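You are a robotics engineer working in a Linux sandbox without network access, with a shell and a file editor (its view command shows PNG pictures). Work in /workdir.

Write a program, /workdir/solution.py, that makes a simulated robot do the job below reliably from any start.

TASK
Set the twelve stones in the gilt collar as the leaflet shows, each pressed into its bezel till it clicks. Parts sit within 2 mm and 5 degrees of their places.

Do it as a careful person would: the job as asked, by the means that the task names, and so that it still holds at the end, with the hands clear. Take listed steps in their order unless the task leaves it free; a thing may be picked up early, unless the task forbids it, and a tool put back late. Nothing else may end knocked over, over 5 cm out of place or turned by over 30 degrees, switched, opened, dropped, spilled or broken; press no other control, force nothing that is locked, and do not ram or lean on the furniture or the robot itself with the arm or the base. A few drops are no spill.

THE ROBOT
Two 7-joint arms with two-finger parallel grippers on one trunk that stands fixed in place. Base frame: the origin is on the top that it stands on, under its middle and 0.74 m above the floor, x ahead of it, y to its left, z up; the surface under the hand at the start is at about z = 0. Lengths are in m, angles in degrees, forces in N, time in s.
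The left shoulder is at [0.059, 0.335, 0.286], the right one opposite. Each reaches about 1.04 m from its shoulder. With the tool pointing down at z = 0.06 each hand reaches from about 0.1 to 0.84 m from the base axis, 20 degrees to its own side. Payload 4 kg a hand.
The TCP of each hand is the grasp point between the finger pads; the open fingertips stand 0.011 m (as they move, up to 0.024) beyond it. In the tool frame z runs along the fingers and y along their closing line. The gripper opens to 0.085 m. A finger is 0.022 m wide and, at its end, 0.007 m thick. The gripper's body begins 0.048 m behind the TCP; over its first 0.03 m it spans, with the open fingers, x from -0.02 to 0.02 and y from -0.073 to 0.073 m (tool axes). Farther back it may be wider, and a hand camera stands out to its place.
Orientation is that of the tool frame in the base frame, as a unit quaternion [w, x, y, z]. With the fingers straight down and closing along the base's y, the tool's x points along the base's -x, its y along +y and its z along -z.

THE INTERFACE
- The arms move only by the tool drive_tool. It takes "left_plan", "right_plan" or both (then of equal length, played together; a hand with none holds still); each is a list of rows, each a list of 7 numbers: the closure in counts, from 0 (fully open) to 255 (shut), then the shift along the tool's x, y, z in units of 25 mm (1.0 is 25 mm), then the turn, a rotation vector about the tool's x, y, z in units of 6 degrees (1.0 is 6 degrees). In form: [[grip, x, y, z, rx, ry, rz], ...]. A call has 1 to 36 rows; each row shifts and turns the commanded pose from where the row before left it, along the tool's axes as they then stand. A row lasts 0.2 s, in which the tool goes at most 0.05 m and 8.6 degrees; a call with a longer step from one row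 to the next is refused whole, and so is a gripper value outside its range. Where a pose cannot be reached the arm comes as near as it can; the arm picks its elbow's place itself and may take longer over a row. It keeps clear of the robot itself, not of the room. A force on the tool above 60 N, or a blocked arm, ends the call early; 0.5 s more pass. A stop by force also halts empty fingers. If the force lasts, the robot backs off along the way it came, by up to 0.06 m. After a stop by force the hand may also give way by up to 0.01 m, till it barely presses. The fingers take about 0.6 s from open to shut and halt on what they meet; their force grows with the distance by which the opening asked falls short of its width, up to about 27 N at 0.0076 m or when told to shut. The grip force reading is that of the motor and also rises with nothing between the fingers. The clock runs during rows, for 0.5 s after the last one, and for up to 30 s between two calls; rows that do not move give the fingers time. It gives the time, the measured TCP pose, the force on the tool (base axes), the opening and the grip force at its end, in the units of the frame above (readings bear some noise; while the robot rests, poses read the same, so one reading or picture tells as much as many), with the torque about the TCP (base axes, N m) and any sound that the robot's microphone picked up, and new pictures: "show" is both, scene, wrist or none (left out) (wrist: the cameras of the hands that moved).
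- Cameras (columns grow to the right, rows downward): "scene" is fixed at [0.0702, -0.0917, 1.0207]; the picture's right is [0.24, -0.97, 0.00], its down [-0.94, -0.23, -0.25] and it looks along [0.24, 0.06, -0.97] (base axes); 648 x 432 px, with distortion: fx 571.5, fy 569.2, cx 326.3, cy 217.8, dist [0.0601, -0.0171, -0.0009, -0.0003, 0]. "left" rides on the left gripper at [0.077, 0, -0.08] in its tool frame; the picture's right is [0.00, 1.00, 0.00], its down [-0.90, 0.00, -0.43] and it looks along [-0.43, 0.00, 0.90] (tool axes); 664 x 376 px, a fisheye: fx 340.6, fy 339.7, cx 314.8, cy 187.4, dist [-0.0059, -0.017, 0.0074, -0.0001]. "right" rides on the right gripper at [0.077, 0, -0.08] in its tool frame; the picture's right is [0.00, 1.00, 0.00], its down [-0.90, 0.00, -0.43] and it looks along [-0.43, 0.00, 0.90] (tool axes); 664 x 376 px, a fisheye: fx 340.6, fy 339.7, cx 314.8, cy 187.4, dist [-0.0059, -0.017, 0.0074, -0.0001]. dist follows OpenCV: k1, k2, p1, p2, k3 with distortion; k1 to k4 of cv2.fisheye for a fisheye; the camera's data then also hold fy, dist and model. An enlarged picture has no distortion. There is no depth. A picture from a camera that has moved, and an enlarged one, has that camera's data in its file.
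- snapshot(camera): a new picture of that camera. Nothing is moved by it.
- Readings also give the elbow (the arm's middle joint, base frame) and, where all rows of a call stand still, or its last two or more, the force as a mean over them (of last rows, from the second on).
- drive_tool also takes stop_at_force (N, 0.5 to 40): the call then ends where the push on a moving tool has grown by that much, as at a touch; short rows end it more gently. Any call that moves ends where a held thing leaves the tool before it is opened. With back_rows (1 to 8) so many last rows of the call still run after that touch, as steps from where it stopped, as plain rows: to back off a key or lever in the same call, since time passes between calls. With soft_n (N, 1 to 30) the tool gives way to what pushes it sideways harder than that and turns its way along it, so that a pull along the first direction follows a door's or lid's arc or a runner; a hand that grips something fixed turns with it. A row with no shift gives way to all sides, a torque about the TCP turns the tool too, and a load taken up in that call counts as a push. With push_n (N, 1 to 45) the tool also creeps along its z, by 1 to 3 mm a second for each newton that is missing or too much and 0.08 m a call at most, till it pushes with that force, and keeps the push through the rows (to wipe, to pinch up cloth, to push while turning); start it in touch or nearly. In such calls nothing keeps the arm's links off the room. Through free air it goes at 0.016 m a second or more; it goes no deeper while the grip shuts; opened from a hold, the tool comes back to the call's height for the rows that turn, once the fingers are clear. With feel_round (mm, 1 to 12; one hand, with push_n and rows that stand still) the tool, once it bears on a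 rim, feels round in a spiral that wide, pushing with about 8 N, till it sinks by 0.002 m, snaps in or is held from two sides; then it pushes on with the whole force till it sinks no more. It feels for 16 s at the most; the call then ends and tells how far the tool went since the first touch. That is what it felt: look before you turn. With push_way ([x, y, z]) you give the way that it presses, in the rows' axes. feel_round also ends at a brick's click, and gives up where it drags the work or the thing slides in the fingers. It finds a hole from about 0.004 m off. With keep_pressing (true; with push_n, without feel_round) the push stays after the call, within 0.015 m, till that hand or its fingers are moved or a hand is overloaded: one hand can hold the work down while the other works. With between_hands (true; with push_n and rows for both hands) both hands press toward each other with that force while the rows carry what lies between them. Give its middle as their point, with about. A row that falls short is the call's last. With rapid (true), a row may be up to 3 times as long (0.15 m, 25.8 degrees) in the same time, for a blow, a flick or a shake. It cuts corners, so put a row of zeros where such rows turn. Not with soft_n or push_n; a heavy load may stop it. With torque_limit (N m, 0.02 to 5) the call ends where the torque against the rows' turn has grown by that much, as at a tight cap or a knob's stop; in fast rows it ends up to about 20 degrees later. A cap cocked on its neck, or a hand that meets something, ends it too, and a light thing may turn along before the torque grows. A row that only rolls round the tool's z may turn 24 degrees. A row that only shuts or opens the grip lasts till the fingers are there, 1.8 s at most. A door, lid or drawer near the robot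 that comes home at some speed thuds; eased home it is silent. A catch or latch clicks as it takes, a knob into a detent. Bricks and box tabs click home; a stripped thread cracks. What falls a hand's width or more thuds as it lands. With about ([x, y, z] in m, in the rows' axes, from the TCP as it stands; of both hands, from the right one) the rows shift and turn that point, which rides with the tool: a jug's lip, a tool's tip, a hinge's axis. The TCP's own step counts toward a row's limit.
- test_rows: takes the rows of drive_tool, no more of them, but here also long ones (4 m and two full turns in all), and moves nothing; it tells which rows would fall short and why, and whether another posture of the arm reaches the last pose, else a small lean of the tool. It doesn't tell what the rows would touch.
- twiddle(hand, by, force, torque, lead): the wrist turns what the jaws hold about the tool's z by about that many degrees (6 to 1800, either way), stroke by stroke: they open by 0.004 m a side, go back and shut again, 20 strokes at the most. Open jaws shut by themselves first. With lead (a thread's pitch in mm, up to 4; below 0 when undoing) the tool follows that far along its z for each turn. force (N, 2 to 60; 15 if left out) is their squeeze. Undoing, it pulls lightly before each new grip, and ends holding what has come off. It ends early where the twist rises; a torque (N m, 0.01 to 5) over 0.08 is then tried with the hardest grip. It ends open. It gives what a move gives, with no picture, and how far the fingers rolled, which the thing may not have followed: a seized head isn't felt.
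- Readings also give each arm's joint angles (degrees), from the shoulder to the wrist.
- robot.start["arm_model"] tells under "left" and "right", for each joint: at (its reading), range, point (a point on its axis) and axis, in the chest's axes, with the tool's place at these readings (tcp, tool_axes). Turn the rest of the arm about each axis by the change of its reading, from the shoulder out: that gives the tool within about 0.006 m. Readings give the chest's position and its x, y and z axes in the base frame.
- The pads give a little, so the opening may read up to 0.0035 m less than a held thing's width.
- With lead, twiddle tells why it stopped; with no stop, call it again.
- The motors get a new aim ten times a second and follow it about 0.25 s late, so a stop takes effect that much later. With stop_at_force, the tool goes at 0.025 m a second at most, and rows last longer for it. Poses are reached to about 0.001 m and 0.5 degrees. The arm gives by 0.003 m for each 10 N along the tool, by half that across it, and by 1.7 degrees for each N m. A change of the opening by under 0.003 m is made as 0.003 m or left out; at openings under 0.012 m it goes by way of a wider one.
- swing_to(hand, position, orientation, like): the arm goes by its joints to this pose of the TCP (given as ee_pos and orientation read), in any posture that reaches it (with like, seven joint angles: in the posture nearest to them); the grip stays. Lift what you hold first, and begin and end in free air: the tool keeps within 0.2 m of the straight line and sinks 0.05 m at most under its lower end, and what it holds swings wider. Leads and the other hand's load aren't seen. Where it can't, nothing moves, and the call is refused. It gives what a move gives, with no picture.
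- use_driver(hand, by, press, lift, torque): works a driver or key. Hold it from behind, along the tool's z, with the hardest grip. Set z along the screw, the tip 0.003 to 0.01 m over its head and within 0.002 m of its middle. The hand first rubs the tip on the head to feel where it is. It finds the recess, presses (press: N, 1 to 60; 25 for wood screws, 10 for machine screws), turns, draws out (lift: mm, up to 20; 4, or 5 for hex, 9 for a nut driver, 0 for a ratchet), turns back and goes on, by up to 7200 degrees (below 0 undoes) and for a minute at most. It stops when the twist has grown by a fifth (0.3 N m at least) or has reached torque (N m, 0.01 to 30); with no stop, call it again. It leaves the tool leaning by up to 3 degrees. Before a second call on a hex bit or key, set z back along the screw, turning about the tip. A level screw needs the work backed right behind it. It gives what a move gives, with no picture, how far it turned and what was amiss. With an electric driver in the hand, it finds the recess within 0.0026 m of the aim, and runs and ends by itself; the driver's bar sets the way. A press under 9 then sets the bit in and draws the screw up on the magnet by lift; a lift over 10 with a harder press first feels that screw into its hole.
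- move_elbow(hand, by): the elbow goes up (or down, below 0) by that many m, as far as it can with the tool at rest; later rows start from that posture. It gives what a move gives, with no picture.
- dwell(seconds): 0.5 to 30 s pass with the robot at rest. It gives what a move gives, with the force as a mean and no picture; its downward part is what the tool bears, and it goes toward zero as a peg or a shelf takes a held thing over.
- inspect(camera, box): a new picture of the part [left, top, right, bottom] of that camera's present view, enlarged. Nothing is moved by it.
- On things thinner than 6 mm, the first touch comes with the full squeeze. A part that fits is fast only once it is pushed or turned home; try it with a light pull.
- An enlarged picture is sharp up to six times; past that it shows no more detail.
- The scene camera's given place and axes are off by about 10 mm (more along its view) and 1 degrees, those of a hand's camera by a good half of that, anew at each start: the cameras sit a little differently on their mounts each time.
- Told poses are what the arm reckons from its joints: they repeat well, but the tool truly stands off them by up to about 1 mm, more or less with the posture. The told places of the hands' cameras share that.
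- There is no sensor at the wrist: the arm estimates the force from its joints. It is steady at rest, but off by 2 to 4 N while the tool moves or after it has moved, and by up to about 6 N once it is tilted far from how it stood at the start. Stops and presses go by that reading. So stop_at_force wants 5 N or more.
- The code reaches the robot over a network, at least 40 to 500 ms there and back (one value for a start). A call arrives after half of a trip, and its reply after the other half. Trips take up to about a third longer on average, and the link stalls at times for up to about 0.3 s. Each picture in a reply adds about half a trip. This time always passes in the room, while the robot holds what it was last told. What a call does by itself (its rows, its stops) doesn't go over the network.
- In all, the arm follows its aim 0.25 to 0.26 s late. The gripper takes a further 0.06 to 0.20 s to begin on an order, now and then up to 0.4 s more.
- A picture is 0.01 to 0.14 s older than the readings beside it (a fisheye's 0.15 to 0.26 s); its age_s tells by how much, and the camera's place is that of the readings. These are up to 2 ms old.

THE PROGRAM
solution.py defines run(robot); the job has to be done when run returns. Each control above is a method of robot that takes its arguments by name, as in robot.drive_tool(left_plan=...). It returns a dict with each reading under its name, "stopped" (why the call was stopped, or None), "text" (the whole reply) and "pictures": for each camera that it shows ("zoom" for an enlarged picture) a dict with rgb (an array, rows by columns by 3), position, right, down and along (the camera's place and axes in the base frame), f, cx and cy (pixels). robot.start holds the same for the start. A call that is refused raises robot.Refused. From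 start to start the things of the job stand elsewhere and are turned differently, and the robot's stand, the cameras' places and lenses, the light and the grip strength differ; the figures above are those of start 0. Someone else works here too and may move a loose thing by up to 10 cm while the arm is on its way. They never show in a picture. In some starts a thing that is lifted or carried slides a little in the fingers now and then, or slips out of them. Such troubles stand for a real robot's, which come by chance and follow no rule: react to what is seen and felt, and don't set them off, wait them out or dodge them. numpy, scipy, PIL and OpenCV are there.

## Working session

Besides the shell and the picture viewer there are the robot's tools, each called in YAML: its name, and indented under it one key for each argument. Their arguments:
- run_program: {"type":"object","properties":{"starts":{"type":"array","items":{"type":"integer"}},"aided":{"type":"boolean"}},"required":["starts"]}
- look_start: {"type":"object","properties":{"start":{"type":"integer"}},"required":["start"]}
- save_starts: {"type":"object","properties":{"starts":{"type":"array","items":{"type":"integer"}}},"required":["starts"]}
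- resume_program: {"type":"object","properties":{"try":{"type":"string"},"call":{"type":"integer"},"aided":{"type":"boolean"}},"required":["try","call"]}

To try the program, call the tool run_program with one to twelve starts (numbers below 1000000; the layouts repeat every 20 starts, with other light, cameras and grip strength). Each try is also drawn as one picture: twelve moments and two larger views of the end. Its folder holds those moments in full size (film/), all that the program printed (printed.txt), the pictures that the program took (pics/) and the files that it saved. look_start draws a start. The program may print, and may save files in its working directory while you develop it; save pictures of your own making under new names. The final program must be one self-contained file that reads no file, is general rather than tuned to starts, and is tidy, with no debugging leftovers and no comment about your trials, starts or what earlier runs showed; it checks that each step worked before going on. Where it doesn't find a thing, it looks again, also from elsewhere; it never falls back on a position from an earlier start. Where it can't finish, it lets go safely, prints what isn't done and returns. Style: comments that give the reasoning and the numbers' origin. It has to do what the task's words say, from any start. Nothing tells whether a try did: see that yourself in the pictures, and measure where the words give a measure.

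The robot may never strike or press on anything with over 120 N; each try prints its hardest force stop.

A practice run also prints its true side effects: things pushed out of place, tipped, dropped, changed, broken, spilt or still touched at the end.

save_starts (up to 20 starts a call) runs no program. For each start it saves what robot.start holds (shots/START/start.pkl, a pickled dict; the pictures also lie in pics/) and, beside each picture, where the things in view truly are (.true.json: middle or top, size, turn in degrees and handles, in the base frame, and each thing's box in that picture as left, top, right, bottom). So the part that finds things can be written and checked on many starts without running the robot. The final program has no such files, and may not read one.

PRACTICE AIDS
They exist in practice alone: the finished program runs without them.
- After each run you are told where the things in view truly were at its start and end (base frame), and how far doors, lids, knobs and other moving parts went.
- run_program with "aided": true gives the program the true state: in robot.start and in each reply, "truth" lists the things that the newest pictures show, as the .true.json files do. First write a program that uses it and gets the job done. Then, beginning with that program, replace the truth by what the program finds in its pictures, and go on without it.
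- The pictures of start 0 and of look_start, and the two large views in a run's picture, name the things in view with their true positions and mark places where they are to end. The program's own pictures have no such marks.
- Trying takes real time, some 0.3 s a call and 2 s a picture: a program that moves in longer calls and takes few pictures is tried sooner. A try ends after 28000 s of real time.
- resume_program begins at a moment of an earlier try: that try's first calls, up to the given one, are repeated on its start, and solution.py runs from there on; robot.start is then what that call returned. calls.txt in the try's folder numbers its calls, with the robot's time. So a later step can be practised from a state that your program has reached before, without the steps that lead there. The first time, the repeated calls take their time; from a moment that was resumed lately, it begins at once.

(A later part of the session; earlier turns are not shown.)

View /workdir/tmp/m0.png

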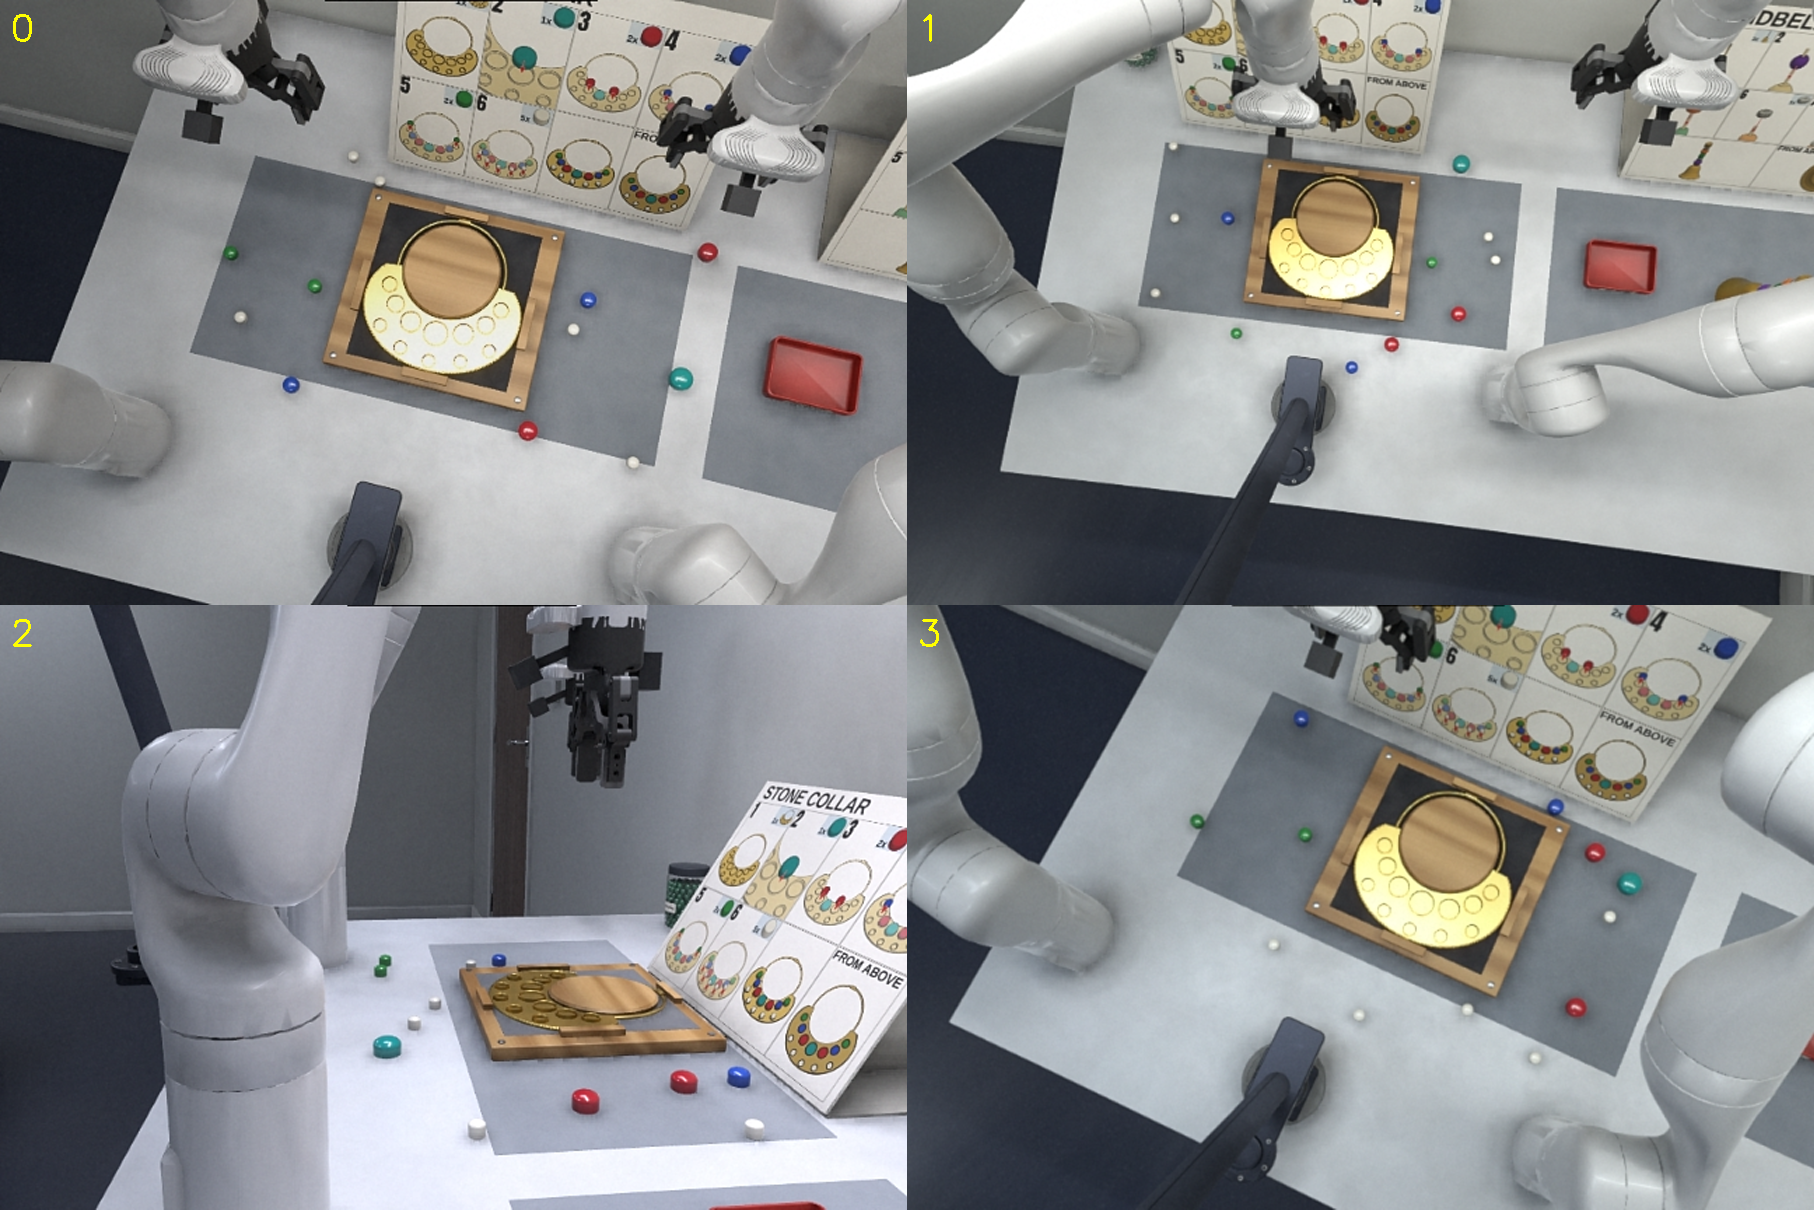

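View /workdir/tmp/m4.png

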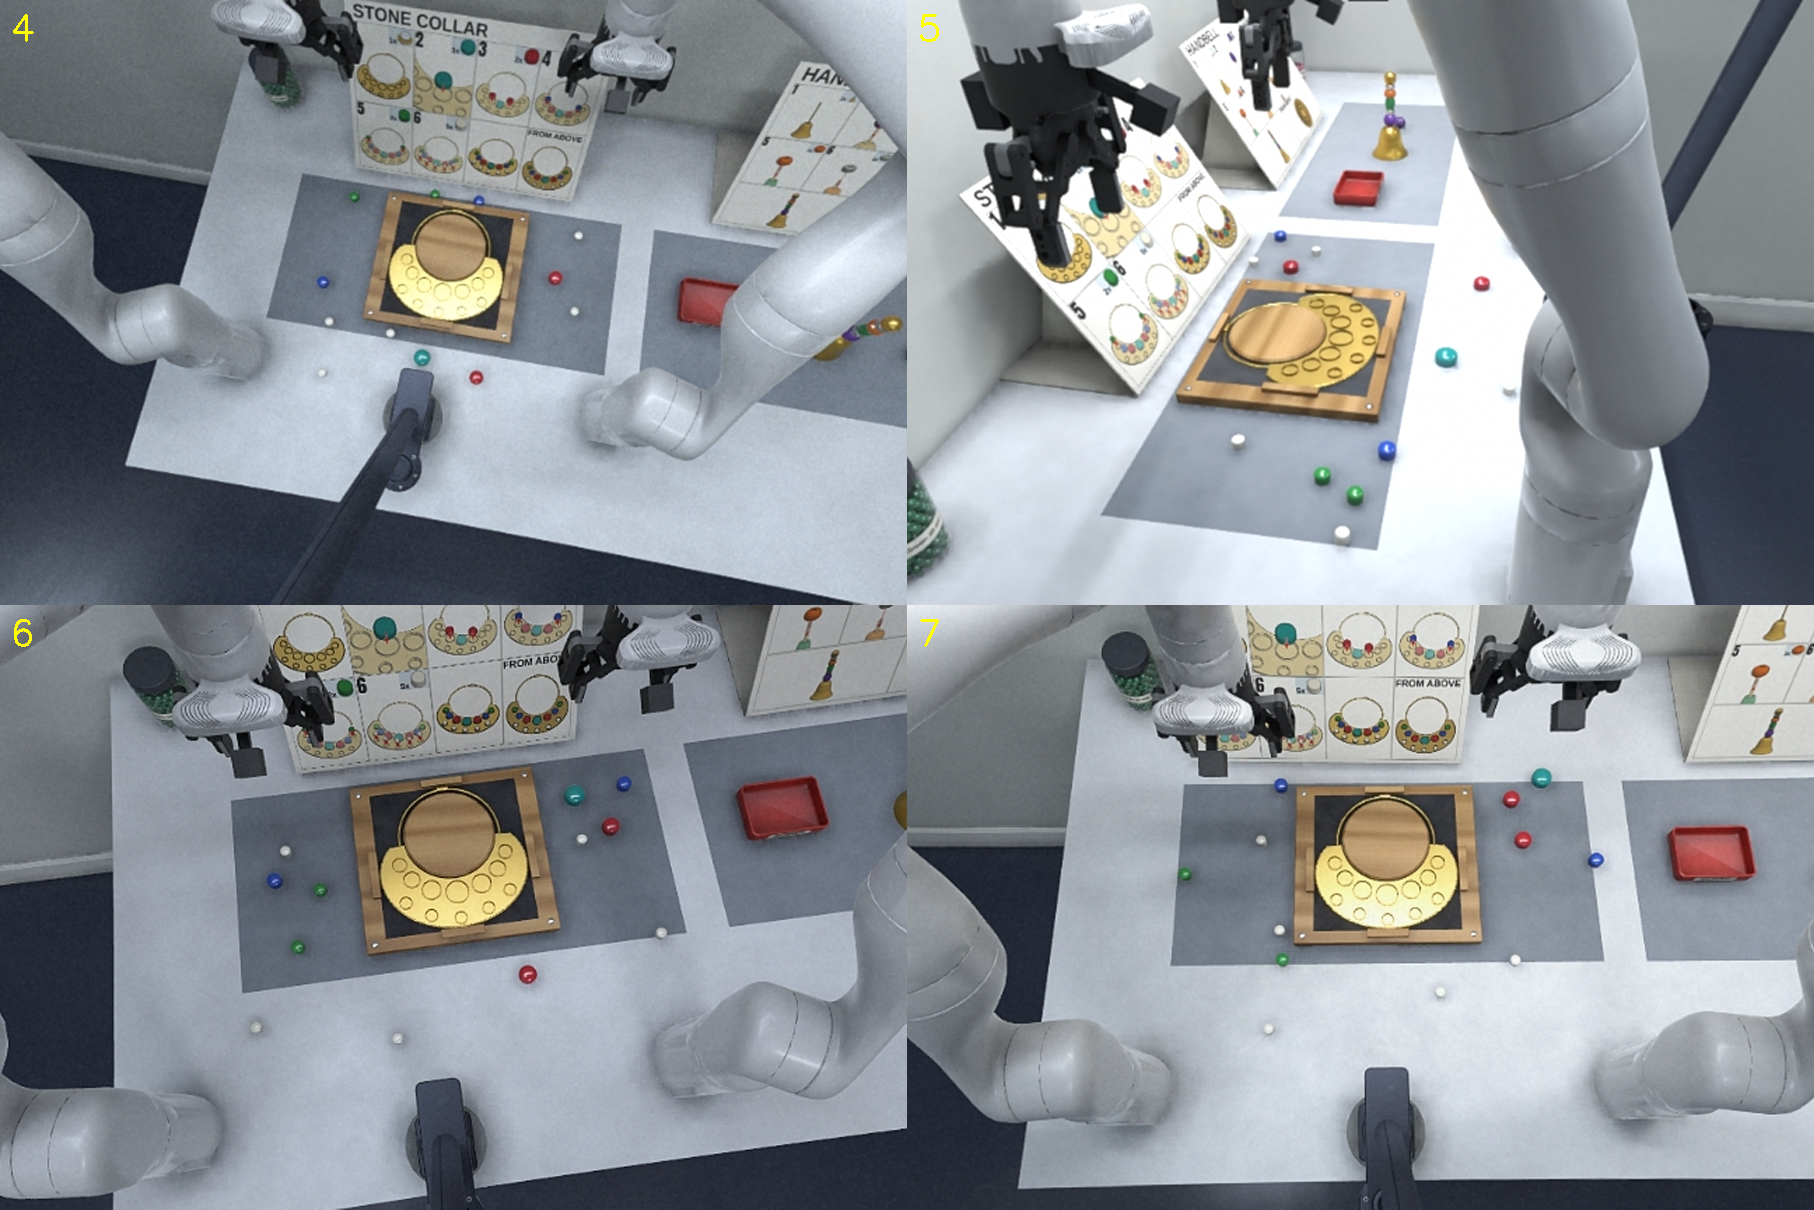

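View /workdir/tmp/m8.png

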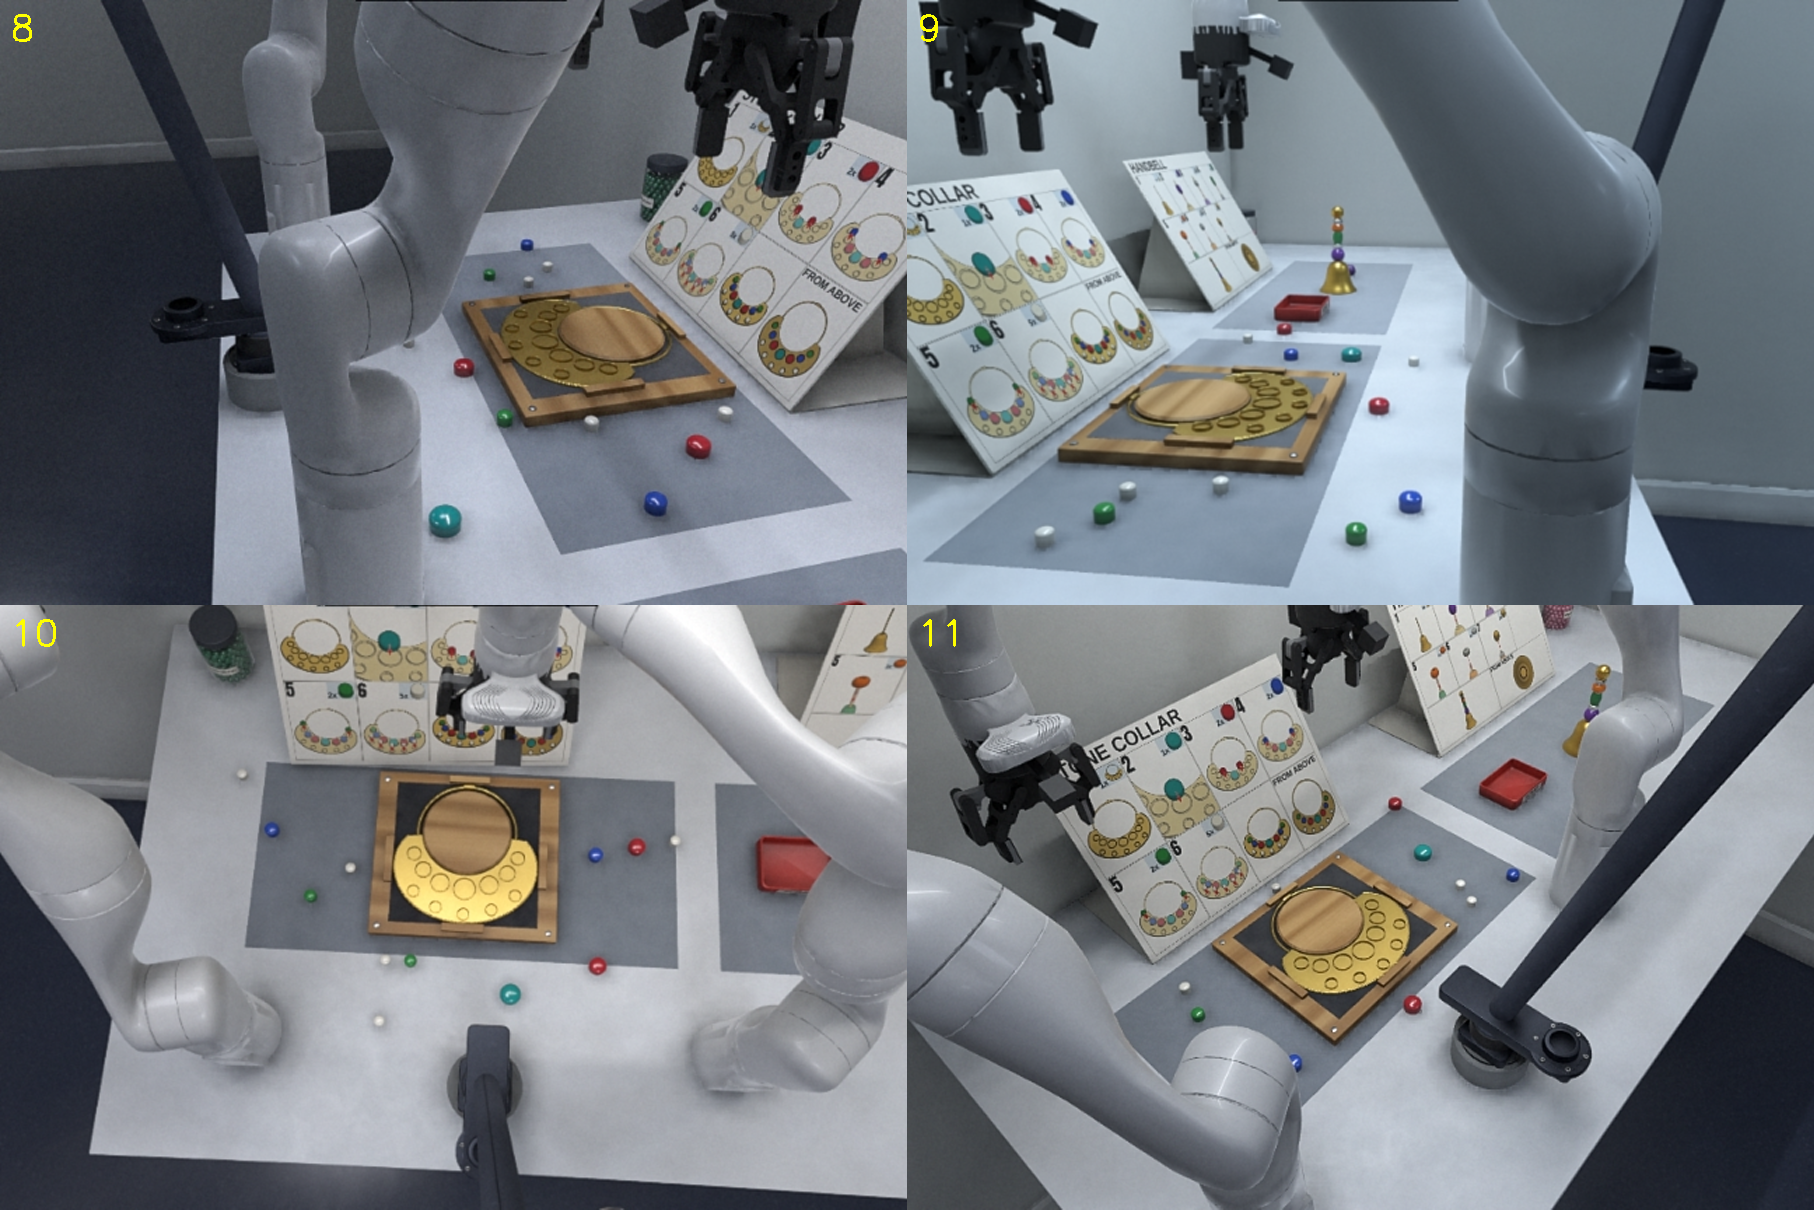

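View /workdir/tmp/m12.png

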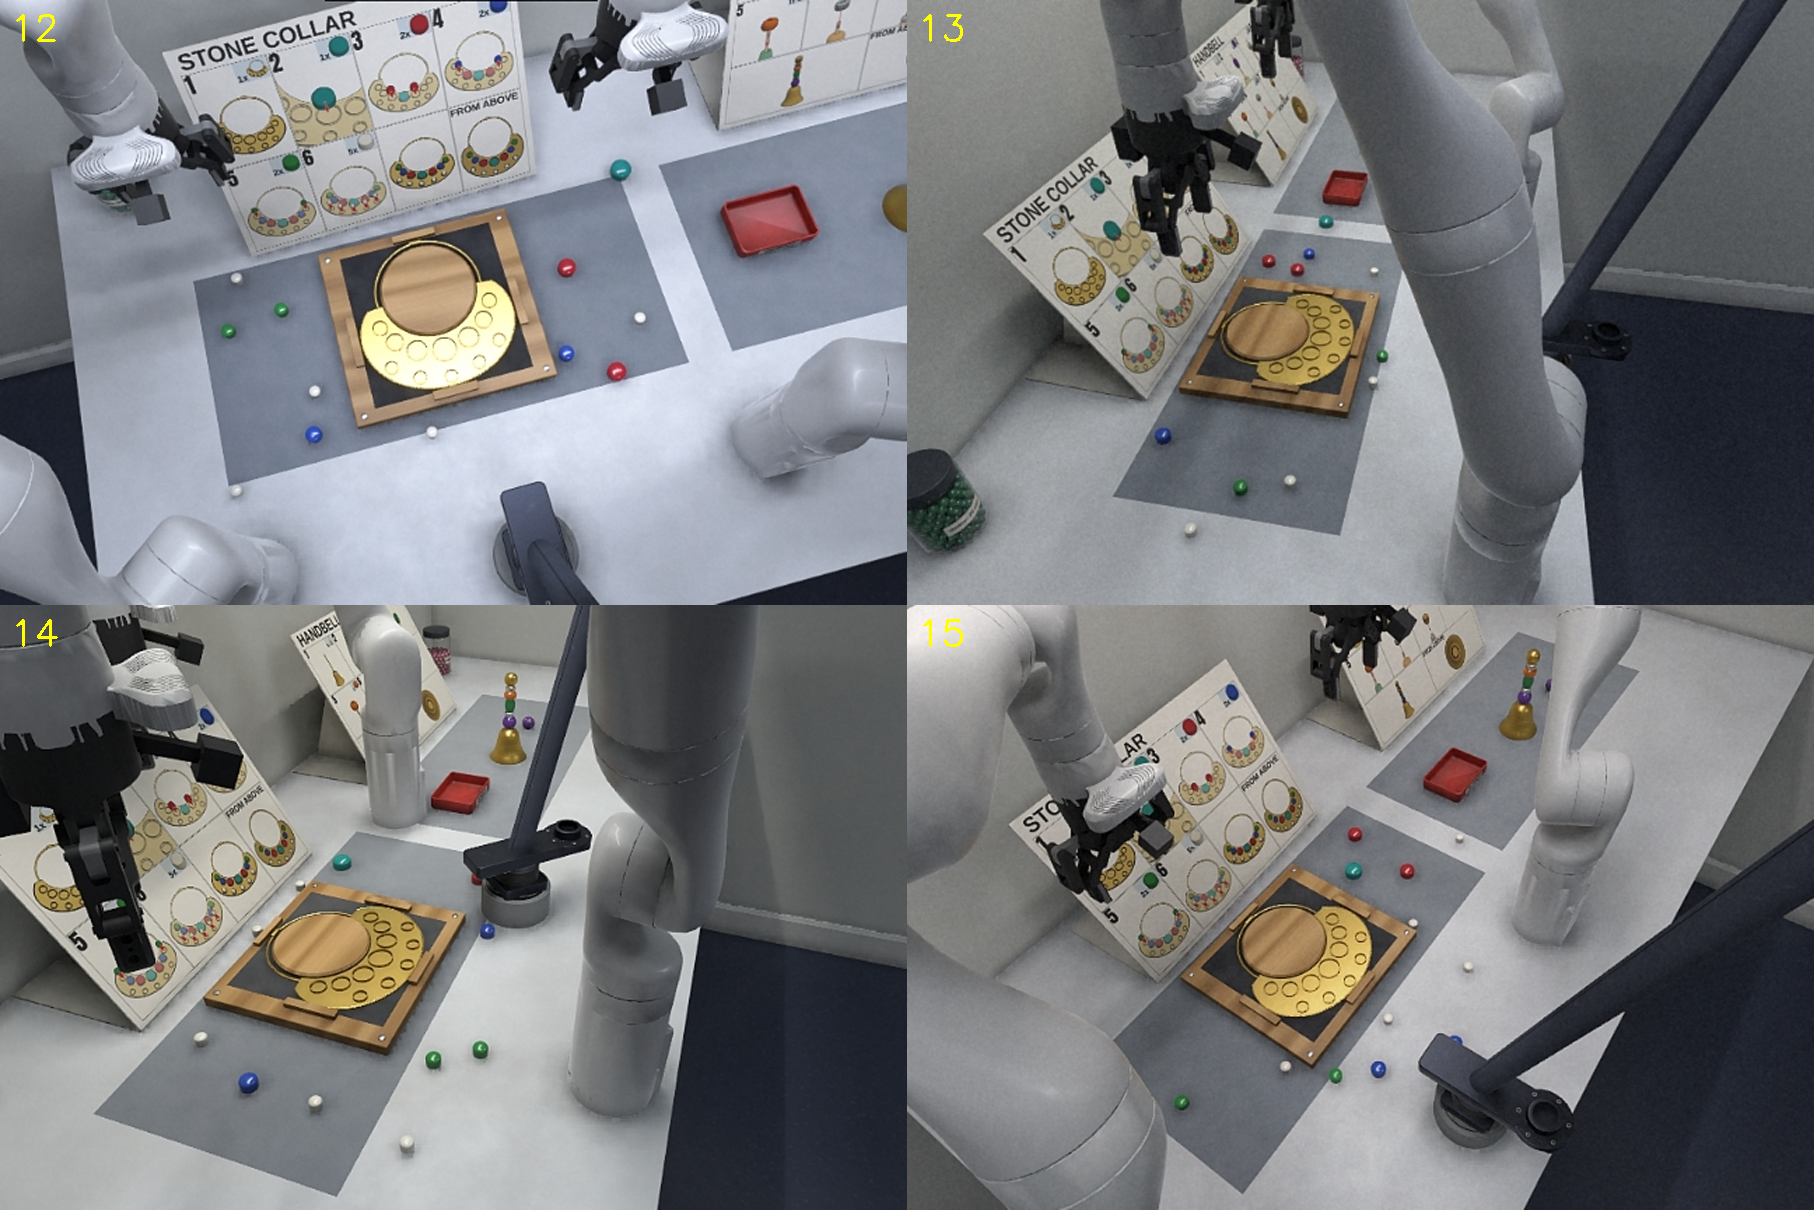

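View /workdir/tmp/m16.png

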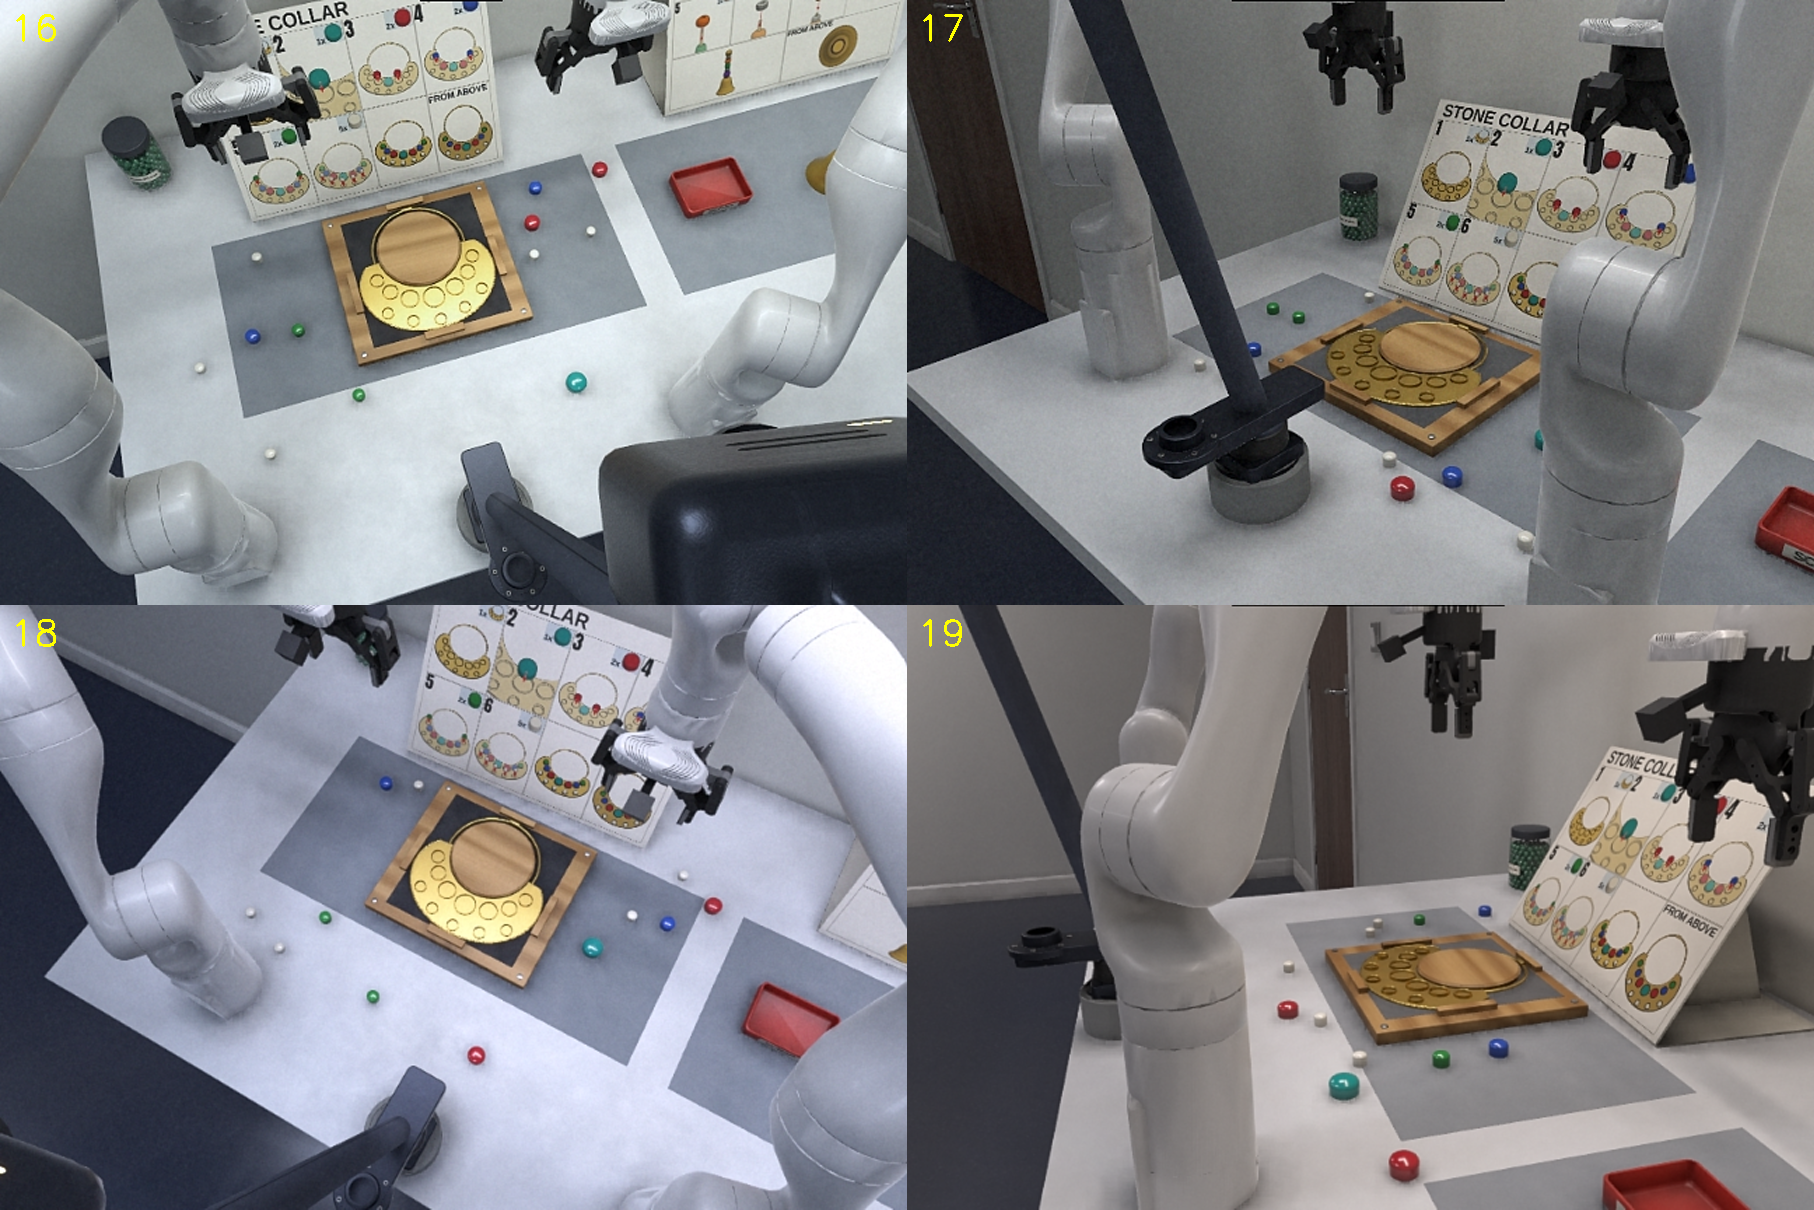

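```bash
cd /workdir; mkdir -p dev; cat > dev/base.py <<'E'
import numpy as np, cv2, pickle, time
from scipy.spatial.transform import Rotation as Rot
np.set_printoptions(precision=4, suppress=True, linewidth=160)
def q2R(q): return Rot.from_quat([q[1],q[2],q[3],q[0]]).as_matrix()
def R2q(R):
    x,y,z,w=Rot.from_matrix(R).as_quat(); return [float(w),float(x),float(y),float(z)]
DOWN=np.diag([-1.,1,-1])
def down(yaw=0,pitch=0,roll=0):
    return Rot.from_euler('z',yaw,degrees=True).as_matrix()@DOWN@Rot.from_euler('y',pitch,degrees=True).as_matrix()@Rot.from_euler('x',roll,degrees=True).as_matrix()
class B:
    def __init__(s,robot):
        s.r=robot; s.last=robot.start; s.grip={'left':0,'right':0}; s.log=[]
    def pose(s,h): return np.array(s.last[h+'_ee_pos']), q2R(s.last[h+'_orientation'])
    def rows(s,h,p,R,step=0.045,ang=8,frm=None):
        p0,R0=frm or s.pose(h)
        rv=Rot.from_matrix(R0.T@R).as_rotvec()
        n=int(max(1,np.ceil(np.linalg.norm(p-p0)/step),np.ceil(np.degrees(np.linalg.norm(rv))/ang)))
        out=[];Rk=R0
        for k in range(n):
            out.append([s.grip[h]]+list(map(float,Rk.T@(p-p0)/n/0.025))+list(map(float,np.degrees(rv)/n/6)))
            Rk=Rk@Rot.from_rotvec(rv/n).as_matrix()
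        return out
    def drive(s,h,rows,**k):
        s.last=s.r.drive_tool(**{h+'_plan':rows},**k); return s.last
    def move(s,h,p,R,step=0.045,ang=8,**k):
        rows=s.rows(h,np.array(p,float),R,step,ang)
        for i in range(0,len(rows),36):
            r=s.drive(h,rows[i:i+36],**k)
            if r['stopped']: break
        p1,R1=s.pose(h)
        print('move',h,np.array(p),'err',(p1-p)*1000,np.degrees(Rot.from_matrix(R.T@R1).as_rotvec()),'F',r[h+'_ft_force'],'q',r[h+'_joint angles'],r['stopped'])
        return r
    def setgrip(s,h,g,n=1):
        s.grip[h]=g
        r=s.drive(h,[[g,0,0,0,0,0,0]]*n); print('grip',g,r[h+'_width'],r[h+'_finger_force']); return r
    def keep(s,r,tag=''):
        s.log.append((tag,r)); return r
    def snap(s,c,tag=''): return s.keep(s.r.snapshot(camera=c),tag)
    def insp(s,c,box,tag=''): return s.keep(s.r.inspect(camera=c,box=[int(b) for b in box]),tag)
    def save(s): pickle.dump(s.log,open('log.pkl','wb'))
E
cat > dev/e1.py <<'E'
def run(robot):
    import os; print(os.getcwd(), os.listdir('.'))
    b=B(robot)
    print(robot.start.get('truth'))
    b.move('left',[0.35,0.4,0.3],down())
    r=b.move('right',[0.40,-0.094,0.25],down(0,-25)); print(r['text'])
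    r=b.snap('right'); print(r['text'], r.keys())
    r=b.insp('right',[100,0,560,260]); print(r['text'], {k:v for k,v in r['pictures']['zoom'].items() if k!='rgb'}, r['pictures']['zoom']['rgb'].shape)
    b.move('right',[0.40,-0.01,0.15],down(0,0))
    b.snap('right')
    b.move('right',[0.34,-0.01,0.15],down(0,0))
    b.snap('right')
    r=b.insp('right',[200,0,430,230]); print(r['text'], {k:v for k,v in r['pictures']['zoom'].items() if k!='rgb'}, r['pictures']['zoom']['rgb'].shape)
    b.move('right',[0.27,-0.01,0.08],down(0,0))
    b.snap('right')
    r=b.insp('right',[260,130,370,240]); print(r['text'], {k:v for k,v in r['pictures']['zoom'].items() if k!='rgb'}, r['pictures']['zoom']['rgb'].shape)
    r=b.insp('right',[0,0,664,376]); print(r['text'], {k:v for k,v in r['pictures']['zoom'].items() if k!='rgb'}, r['pictures']['zoom']['rgb'].shape)
    for g in (60,120,160,190,210,255):
        b.setgrip('right',g); b.snap('right')
    b.save()
E
cat dev/base.py dev/e1.py > solution.py
```

```text
(no output)
```

run_program:
  starts: [0]
  aided: true

```text
start 0: the program ran to its end; ended at 25 s after 25 calls; force stops 0; side effects: none; picture: runs/003_start0/film.png
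truly, at the start (base frame, m): teal stone middle [0.297, -0.332, 0.009], turned -15.0 degrees; red stone middle [0.476, -0.336, 0.009], turned -23.0 degrees; blue stone middle [0.169, 0.156, 0.008], turned 24.0 degrees; green stone middle [0.323, 0.287, 0.008], turned 3.0 degrees; red stone middle [0.185, -0.155, 0.009], turned 129.0 degrees; blue stone middle [0.373, -0.195, 0.008], turned 179.0 degrees; green stone middle [0.305, 0.164, 0.008], turned -36.0 degrees; white stone middle [0.24, 0.247, 0.007], turned 58.0 degrees; white stone middle [0.498, 0.165, 0.007], turned -138.0 degrees; white stone middle [0.328, -0.184, 0.007], turned -151.0 degrees; white stone middle [0.177, -0.291, 0.007], turned 1.0 degrees; white stone middle [0.471, 0.119, 0.007], turned -5.0 degrees; leaflet middle [0.598, -0.094, 0.133], turned -91.0 degrees; scrap tray middle [0.34, -0.49, 0.012], turned -90.0 degrees; green bead stock jar middle [0.63, 0.37, 0.054], turned -94.0 degrees; gilt collar middle [0.333, -0.01, 0.019], turned -90.0 degrees
truly, at the end (base frame, m): teal stone middle [0.297, -0.332, 0.009], turned -15.0 degrees; red stone middle [0.476, -0.336, 0.009], turned -23.0 degrees; blue stone middle [0.169, 0.156, 0.008], turned 24.0 degrees; green stone middle [0.323, 0.287, 0.008], turned 3.0 degrees; red stone middle [0.185, -0.155, 0.009], turned 129.0 degrees; blue stone middle [0.373, -0.195, 0.008], turned 179.0 degrees; green stone middle [0.305, 0.164, 0.008], turned -36.0 degrees; white stone middle [0.24, 0.247, 0.007], turned 58.0 degrees; white stone middle [0.498, 0.165, 0.007], turned -138.0 degrees; white stone middle [0.328, -0.184, 0.007], turned -151.0 degrees; white stone middle [0.177, -0.291, 0.007], turned 1.0 degrees; white stone middle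 [0.471, 0.119, 0.007], turned -5.0 degrees; gilt collar middle [0.333, -0.01, 0.019], turned -90.0 degrees; leaflet middle [0.598, -0.094, 0.133], turned -91.0 degrees; green bead stock jar middle [0.63, 0.37, 0.054], turned -94.0 degrees
1.0, 0.001]
left_ft_force: [0.7, -0.3, -0.4]
left_ft_torque: [0.16, 0.09, -0.1]
left_width: 0.0852
left_finger_force: 0.1
left_joint angles: [-89.4, 15.0, -90.3, 106.5, 15.7, 74.2, 174.7]
left_elbow: [0.0491, 0.4328, 0.6941]
right_ee_pos: [0.3994, -0.0935, 0.2498]
right_orientation: [0.216, 0.001, 0.976, -0.002]
right_ft_force: [2.1, 3.2, 0.4]
right_ft_torque: [-0.22, 0.4, -0.21]
right_width: 0.0852
right_finger_force: 0.1
right_joint angles: [-8.6, 21.4, -73.3, 114.5, 52.3, 58.1, 89.9]
right_elbow: [0.2051, -0.3619, 0.68]
right joints allow a turn about the tool's z of: [280.0, -100.0]
chest position: [-0.0001, -0.0, 0.2859]
chest axes: [[1.0, 0.0, 0.0], [0.0, 1.0, 0.0], [0.0, 0.0, 1.0]]
taken dict_keys(['stopped', 'text', 'taken', 'truth', 'pictures'])
1.03 times; it has an f, cx and cy of its own {'position': array([ 0.2964, -0.0941,  0.2905]), 'right': array([-0.0036,  1.    , -0.0007]), 'down': array([0.636 , 0.0028, 0.7717]), 'along': array([ 0.7717,  0.0023, -0.636 ]), 'f': 351.4, 'cx': 298.7, 'cy': 424.6, 'age_s': 0.243} (664, 664, 3)
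move right [ 0.4  -0.01  0.15] err [ 0.4 -0.4 -0.3] [ 0.     -0.1146  0.    ] F [0.6, -0.5, -0.1] q [6.6, 48.3, -65.2, 94.7, 46.9, 68.5, 96.9] None
move right [ 0.34 -0.01  0.15] err [0.4 0.3 1. ] [-0.1146 -0.3438  0.    ] F [1.1, 2.5, -0.7] q [8.7, 44.1, -66.3, 102.8, 45.3, 64.3, 89.2] None
2.46 times; it has an f, cx and cy of its own {'position': array([ 0.2637, -0.0094,  0.2309]), 'right': array([-0.0004,  1.    ,  0.0004]), 'down': array([0.9019, 0.0002, 0.4318]), 'along': array([ 0.4318,  0.0006, -0.9019]), 'f': 836.8, 'cx': 331.1, 'cy': 548.1, 'age_s': 0.238} (664, 664, 3)
move right [ 0.27 -0.01  0.08] err [-1.  -0.7  0.2] [-0.2292  0.4584  0.1146] F [1.6, 1.4, -1.3] q [17.2, 46.4, -60.4, 115.3, 52.7, 51.4, 72.9] None
5.91 times; it has an f, cx and cy of its own {'position': array([ 0.193 , -0.0104,  0.1617]), 'right': array([0.0007, 1.    , 0.0041]), 'down': array([ 0.9066, -0.0023,  0.4218]), 'along': array([ 0.4218,  0.0034, -0.9066]), 'f': 2013.9, 'cx': 330.5, 'cy': 346.2, 'age_s': 0.249} (664, 664, 3)
0.45 times; it has an f, cx and cy of its own {'position': array([ 0.193 , -0.0104,  0.1617]), 'right': array([0.0006, 1.    , 0.0041]), 'down': array([ 0.9066, -0.0022,  0.4219]), 'along': array([ 0.4219,  0.0034, -0.9066]), 'f': 154.8, 'cx': 331.8, 'cy': 331.8, 'age_s': 0.25} (664, 664, 3)
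grip 60 0.0652 0.1
grip 120 0.0452 0.0
grip 160 0.0312 0.0
grip 190 0.0212 0.1
grip 210 0.0152 0.2
grip 255 0.0 20.1
```

```bash
cd /workdir; ls -la runs/003_start0 runs/003_start0/pics; cat runs/003_start0/printed.txt | cut -c1-600 | head -30; cat runs/003_start0/calls.txt | cut -c1-200
```

```text
runs/003_start0:
total 13636
drwxr-xr-x 4 agent agent     4096 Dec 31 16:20 .
drwxr-xr-x 4 agent agent     4096 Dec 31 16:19 ..
-rw-r--r-- 1 agent agent      476 Jan  1  1970 calls.txt
drwxr-xr-x 2 agent agent     4096 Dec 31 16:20 film
-rw-r--r-- 1 agent agent  1106179 Jan  1  1970 film.png
-rw-r--r-- 1 agent agent 12818059 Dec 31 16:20 log.pkl
drwxr-xr-x 2 agent agent     4096 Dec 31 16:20 pics
-rw-r--r-- 1 agent agent     5213 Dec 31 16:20 printed.txt
-rw-r--r-- 1 agent agent     3341 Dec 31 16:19 solution.py

runs/003_start0/pics:
total 6056
drwxr-xr-x 2 agent agent   4096 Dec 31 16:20 .
drwxr-xr-x 4 agent agent   4096 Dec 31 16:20 ..
-rw-r--r-- 1 agent agent    272 Jan  1  1970 000_left.json
-rw-r--r-- 1 agent agent 391646 Jan  1  1970 000_left.png
-rw-r--r-- 1 agent agent    273 Jan  1  1970 000_right.json
-rw-r--r-- 1 agent agent 315231 Jan  1  1970 000_right.png
-rw-r--r-- 1 agent agent    279 Jan  1  1970 000_scene.json
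-rw-r--r-- 1 agent agent 401876 Jan  1  1970 000_scene.png
-rw-r--r-- 1 agent agent    273 Jan  1  1970 003_right.json
-rw-r--r-- 1 agent agent 317772 Jan  1  1970 003_right.png
-rw-r--r-- 1 agent agent    195 Jan  1  1970 005_zoom.json
-rw-r--r-- 1 agent agent 543579 Jan  1  1970 005_zoom.png
-rw-r--r-- 1 agent agent    273 Jan  1  1970 007_right.json
-rw-r--r-- 1 agent agent 303724 Jan  1  1970 007_right.png
-rw-r--r-- 1 agent agent    273 Jan  1  1970 009_right.json
-rw-r--r-- 1 agent agent 309252 Jan  1  1970 009_right.png
-rw-r--r-- 1 agent agent    196 Jan  1  1970 010_zoom.json
-rw-r--r-- 1 agent agent 516314 Jan  1  1970 010_zoom.png
-rw-r--r-- 1 agent agent    273 Jan  1  1970 013_right.json
-rw-r--r-- 1 agent agent 298752 Jan  1  1970 013_right.png
-rw-r--r-- 1 agent agent    196 Jan  1  1970 014_zoom.json
-rw-r--r-- 1 agent agent 442070 Jan  1  1970 014_zoom.png
-rw-r--r-- 1 agent agent    194 Jan  1  1970 015_zoom.json
-rw-r--r-- 1 agent agent 477002 Jan  1  1970 015_zoom.png
-rw-r--r-- 1 agent agent    269 Jan  1  1970 017_right.json
-rw-r--r-- 1 agent agent 295447 Jan  1  1970 017_right.png
-rw-r--r-- 1 agent agent    269 Jan  1  1970 020_right.json
-rw-r--r-- 1 agent agent 292918 Jan  1  1970 020_right.png
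-rw-r--r-- 1 agent agent    269 Jan  1  1970 022_right.json
-rw-r--r-- 1 agent agent 292210 Jan  1  1970 022_right.png
-rw-r--r-- 1 agent agent    269 Jan  1  1970 025_right.json
-rw-r--r-- 1 agent agent 295291 Jan  1  1970 025_right.png
-rw-r--r-- 1 agent agent    269 Jan  1  1970 027_right.json
-rw-r--r-- 1 agent agent 295563 Jan  1  1970 027_right.png
-rw-r--r-- 1 agent agent    269 Jan  1  1970 029_right.json
-rw-r--r-- 1 agent agent 298272 Jan  1  1970 029_right.png
/workdir/runs/003_start0 ['.link', 'solution.py', 'printed.txt', 'pics']
[{'name': 'teal stone', 'centre': [0.297, -0.332, 0.009], 'size': [0.03, 0.03, 0.018], 'yaw': -15.0, 'tilt': 0, 'foot_top_z': [0.0, 0.018]}, {'name': 'red stone', 'centre': [0.476, -0.336, 0.009], 'size': [0.025, 0.025, 0.017], 'yaw': -23.0, 'tilt': 0, 'foot_top_z': [0.0, 0.017]}, {'name': 'blue stone', 'centre': [0.169, 0.156, 0.008], 'size': [0.021, 0.021, 0.016], 'yaw': 24.0, 'tilt': 0, 'foot_top_z': [0.0, 0.016]}, {'name': 'green stone', 'centre': [0.323, 0.287, 0.008], 'size': [0.018, 0.018, 0.015], 'yaw': 3.0, 'tilt': 0, 'foot_top_z': [0.0, 0.015]}, {'name': 'red stone', 'centre': [0.185
move left [0.35 0.4  0.3 ] err [ 0.7 -0.1  0.5] [ 0.2292 -0.2292 -0.1146] F [1.1, -0.9, -0.3] q [-89.9, 15.2, -90.6, 106.5, 15.7, 74.1, 174.8] None
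move right [ 0.4   -0.094  0.25 ] err [-0.6  0.5 -0.2] [0.2486 0.0419 0.0623] F [2.1, 3.2, 0.4] q [-8.6, 21.4, -73.3, 114.5, 52.3, 58.1, 89.9] None
time_s: 4.8
left_ee_pos: [0.3507, 0.3995, 0.3004]
left_orientation: [0.0, -0.001, 1.0, 0.001]
left_ft_force: [0.7, -0.3, -0.4]
left_ft_torque: [0.16, 0.09, -0.1]
left_width: 0.0852
left_finger_force: 0.1
left_joint angles: [-89.4, 15.0, -90.3, 106.5, 15.7, 74.2, 174.7]
left_elbow: [0.0491, 0.4328, 0.6941]
right_ee_pos: [0.3994, -0.0935, 0.2498]
right_orientation: [0.216, 0.001, 0.976, -0.002]
right_ft_force: [2.1, 3.2, 0.4]
right_ft_torque: [-0.22, 0.4, -0.21]
right_width: 0.0852
right_finger_force: 0.1
right_joint angles: [-8.6, 21.4, -73.3, 114.5, 52.3, 58.1, 89.9]
right_elbow: [0.2051, -0.3619, 0.68]
right joints allow a turn about the tool's z of: [280.0, -100.0]
chest position: [-0.0001, -0.0, 0.2859]
chest axes: [[1.0, 0.0, 0.0], [0.0, 1.0, 0.0], [0.0, 0.0, 1.0]]
taken dict_keys(['stopped', 'text', 'taken', 'truth', 'pictures'])
1.03 times; it has an f, cx and cy of its own {'position': array([ 0.2964, -0.0941,  0.2905]), 'right': array([-0.0036,  1.    , -0.0007]), 'down': array([0.636 , 0.0028, 0.7717]), 'along': array([ 0.7717,  0.0023, -0.636 ]), 'f': 351.4, 'cx': 298.7, 'cy': 424.6, 'age_s': 0.243} (664, 664, 3)
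move right [ 0.4  -0.01  0.15] err [ 0.4 -0.4 -0.3] [ 0.     -0.1146  0.    ] F [0.6, -0.5, -0.1] q [6.6, 48.3, -65.2, 94.7, 46.9, 68.5, 96.9] None
move right [ 0.34 -0.01  0.15] err [0.4 0.3 1. ] [-0.1146 -0.3438  0.    ] F [1.1, 2.5, -0.7] q [8.7, 44.1, -66.3, 102.8, 45.3, 64.3, 89.2] None
2.46 times; it has an f, cx and cy of its own {'position': array([ 0.2637, -0.0094,  0.2309]), 'right': array([-0.0004,  1.    ,  0.0004]), 'down': array([0.9019, 0.0002, 0.4318]), 'along': array([ 0.4318,  0.0006, -0.9019]), 'f': 836.8, 'cx': 331.1, 'cy': 548.1, 'age_s': 0.238} (664, 664, 3)
move right [ 0.27 -0.01  0.08] err [-1.  -0.7  0.2] [-0.2292  0.4584  0.1146] F [1.6, 1.4, -1.3] q [17.2, 46.4, -60.4, 115.3, 52.7, 51.4, 72.9] None
1 2.9 s drive_tool
2 4.8 s drive_tool
3 5.2 s snapshot
4 5.7 s inspect
5 7.7 s drive_tool
6 8.1 s snapshot
7 9.5 s drive_tool
8 9.9 s snapshot
9 10.4 s inspect
10 12.2 s drive_tool
11 12.6 s snapshot
12 13.1 s inspect
13 13.7 s inspect
14 15.2 s drive_tool
15 15.5 s snapshot
16 17.0 s drive_tool
17 17.3 s snapshot
18 18.8 s drive_tool
19 19.1 s snapshot
20 20.6 s drive_tool
21 21.0 s snapshot
22 22.4 s drive_tool
23 22.8 s snapshot
24 24.2 s drive_tool
25 24.6 s snapshot
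```

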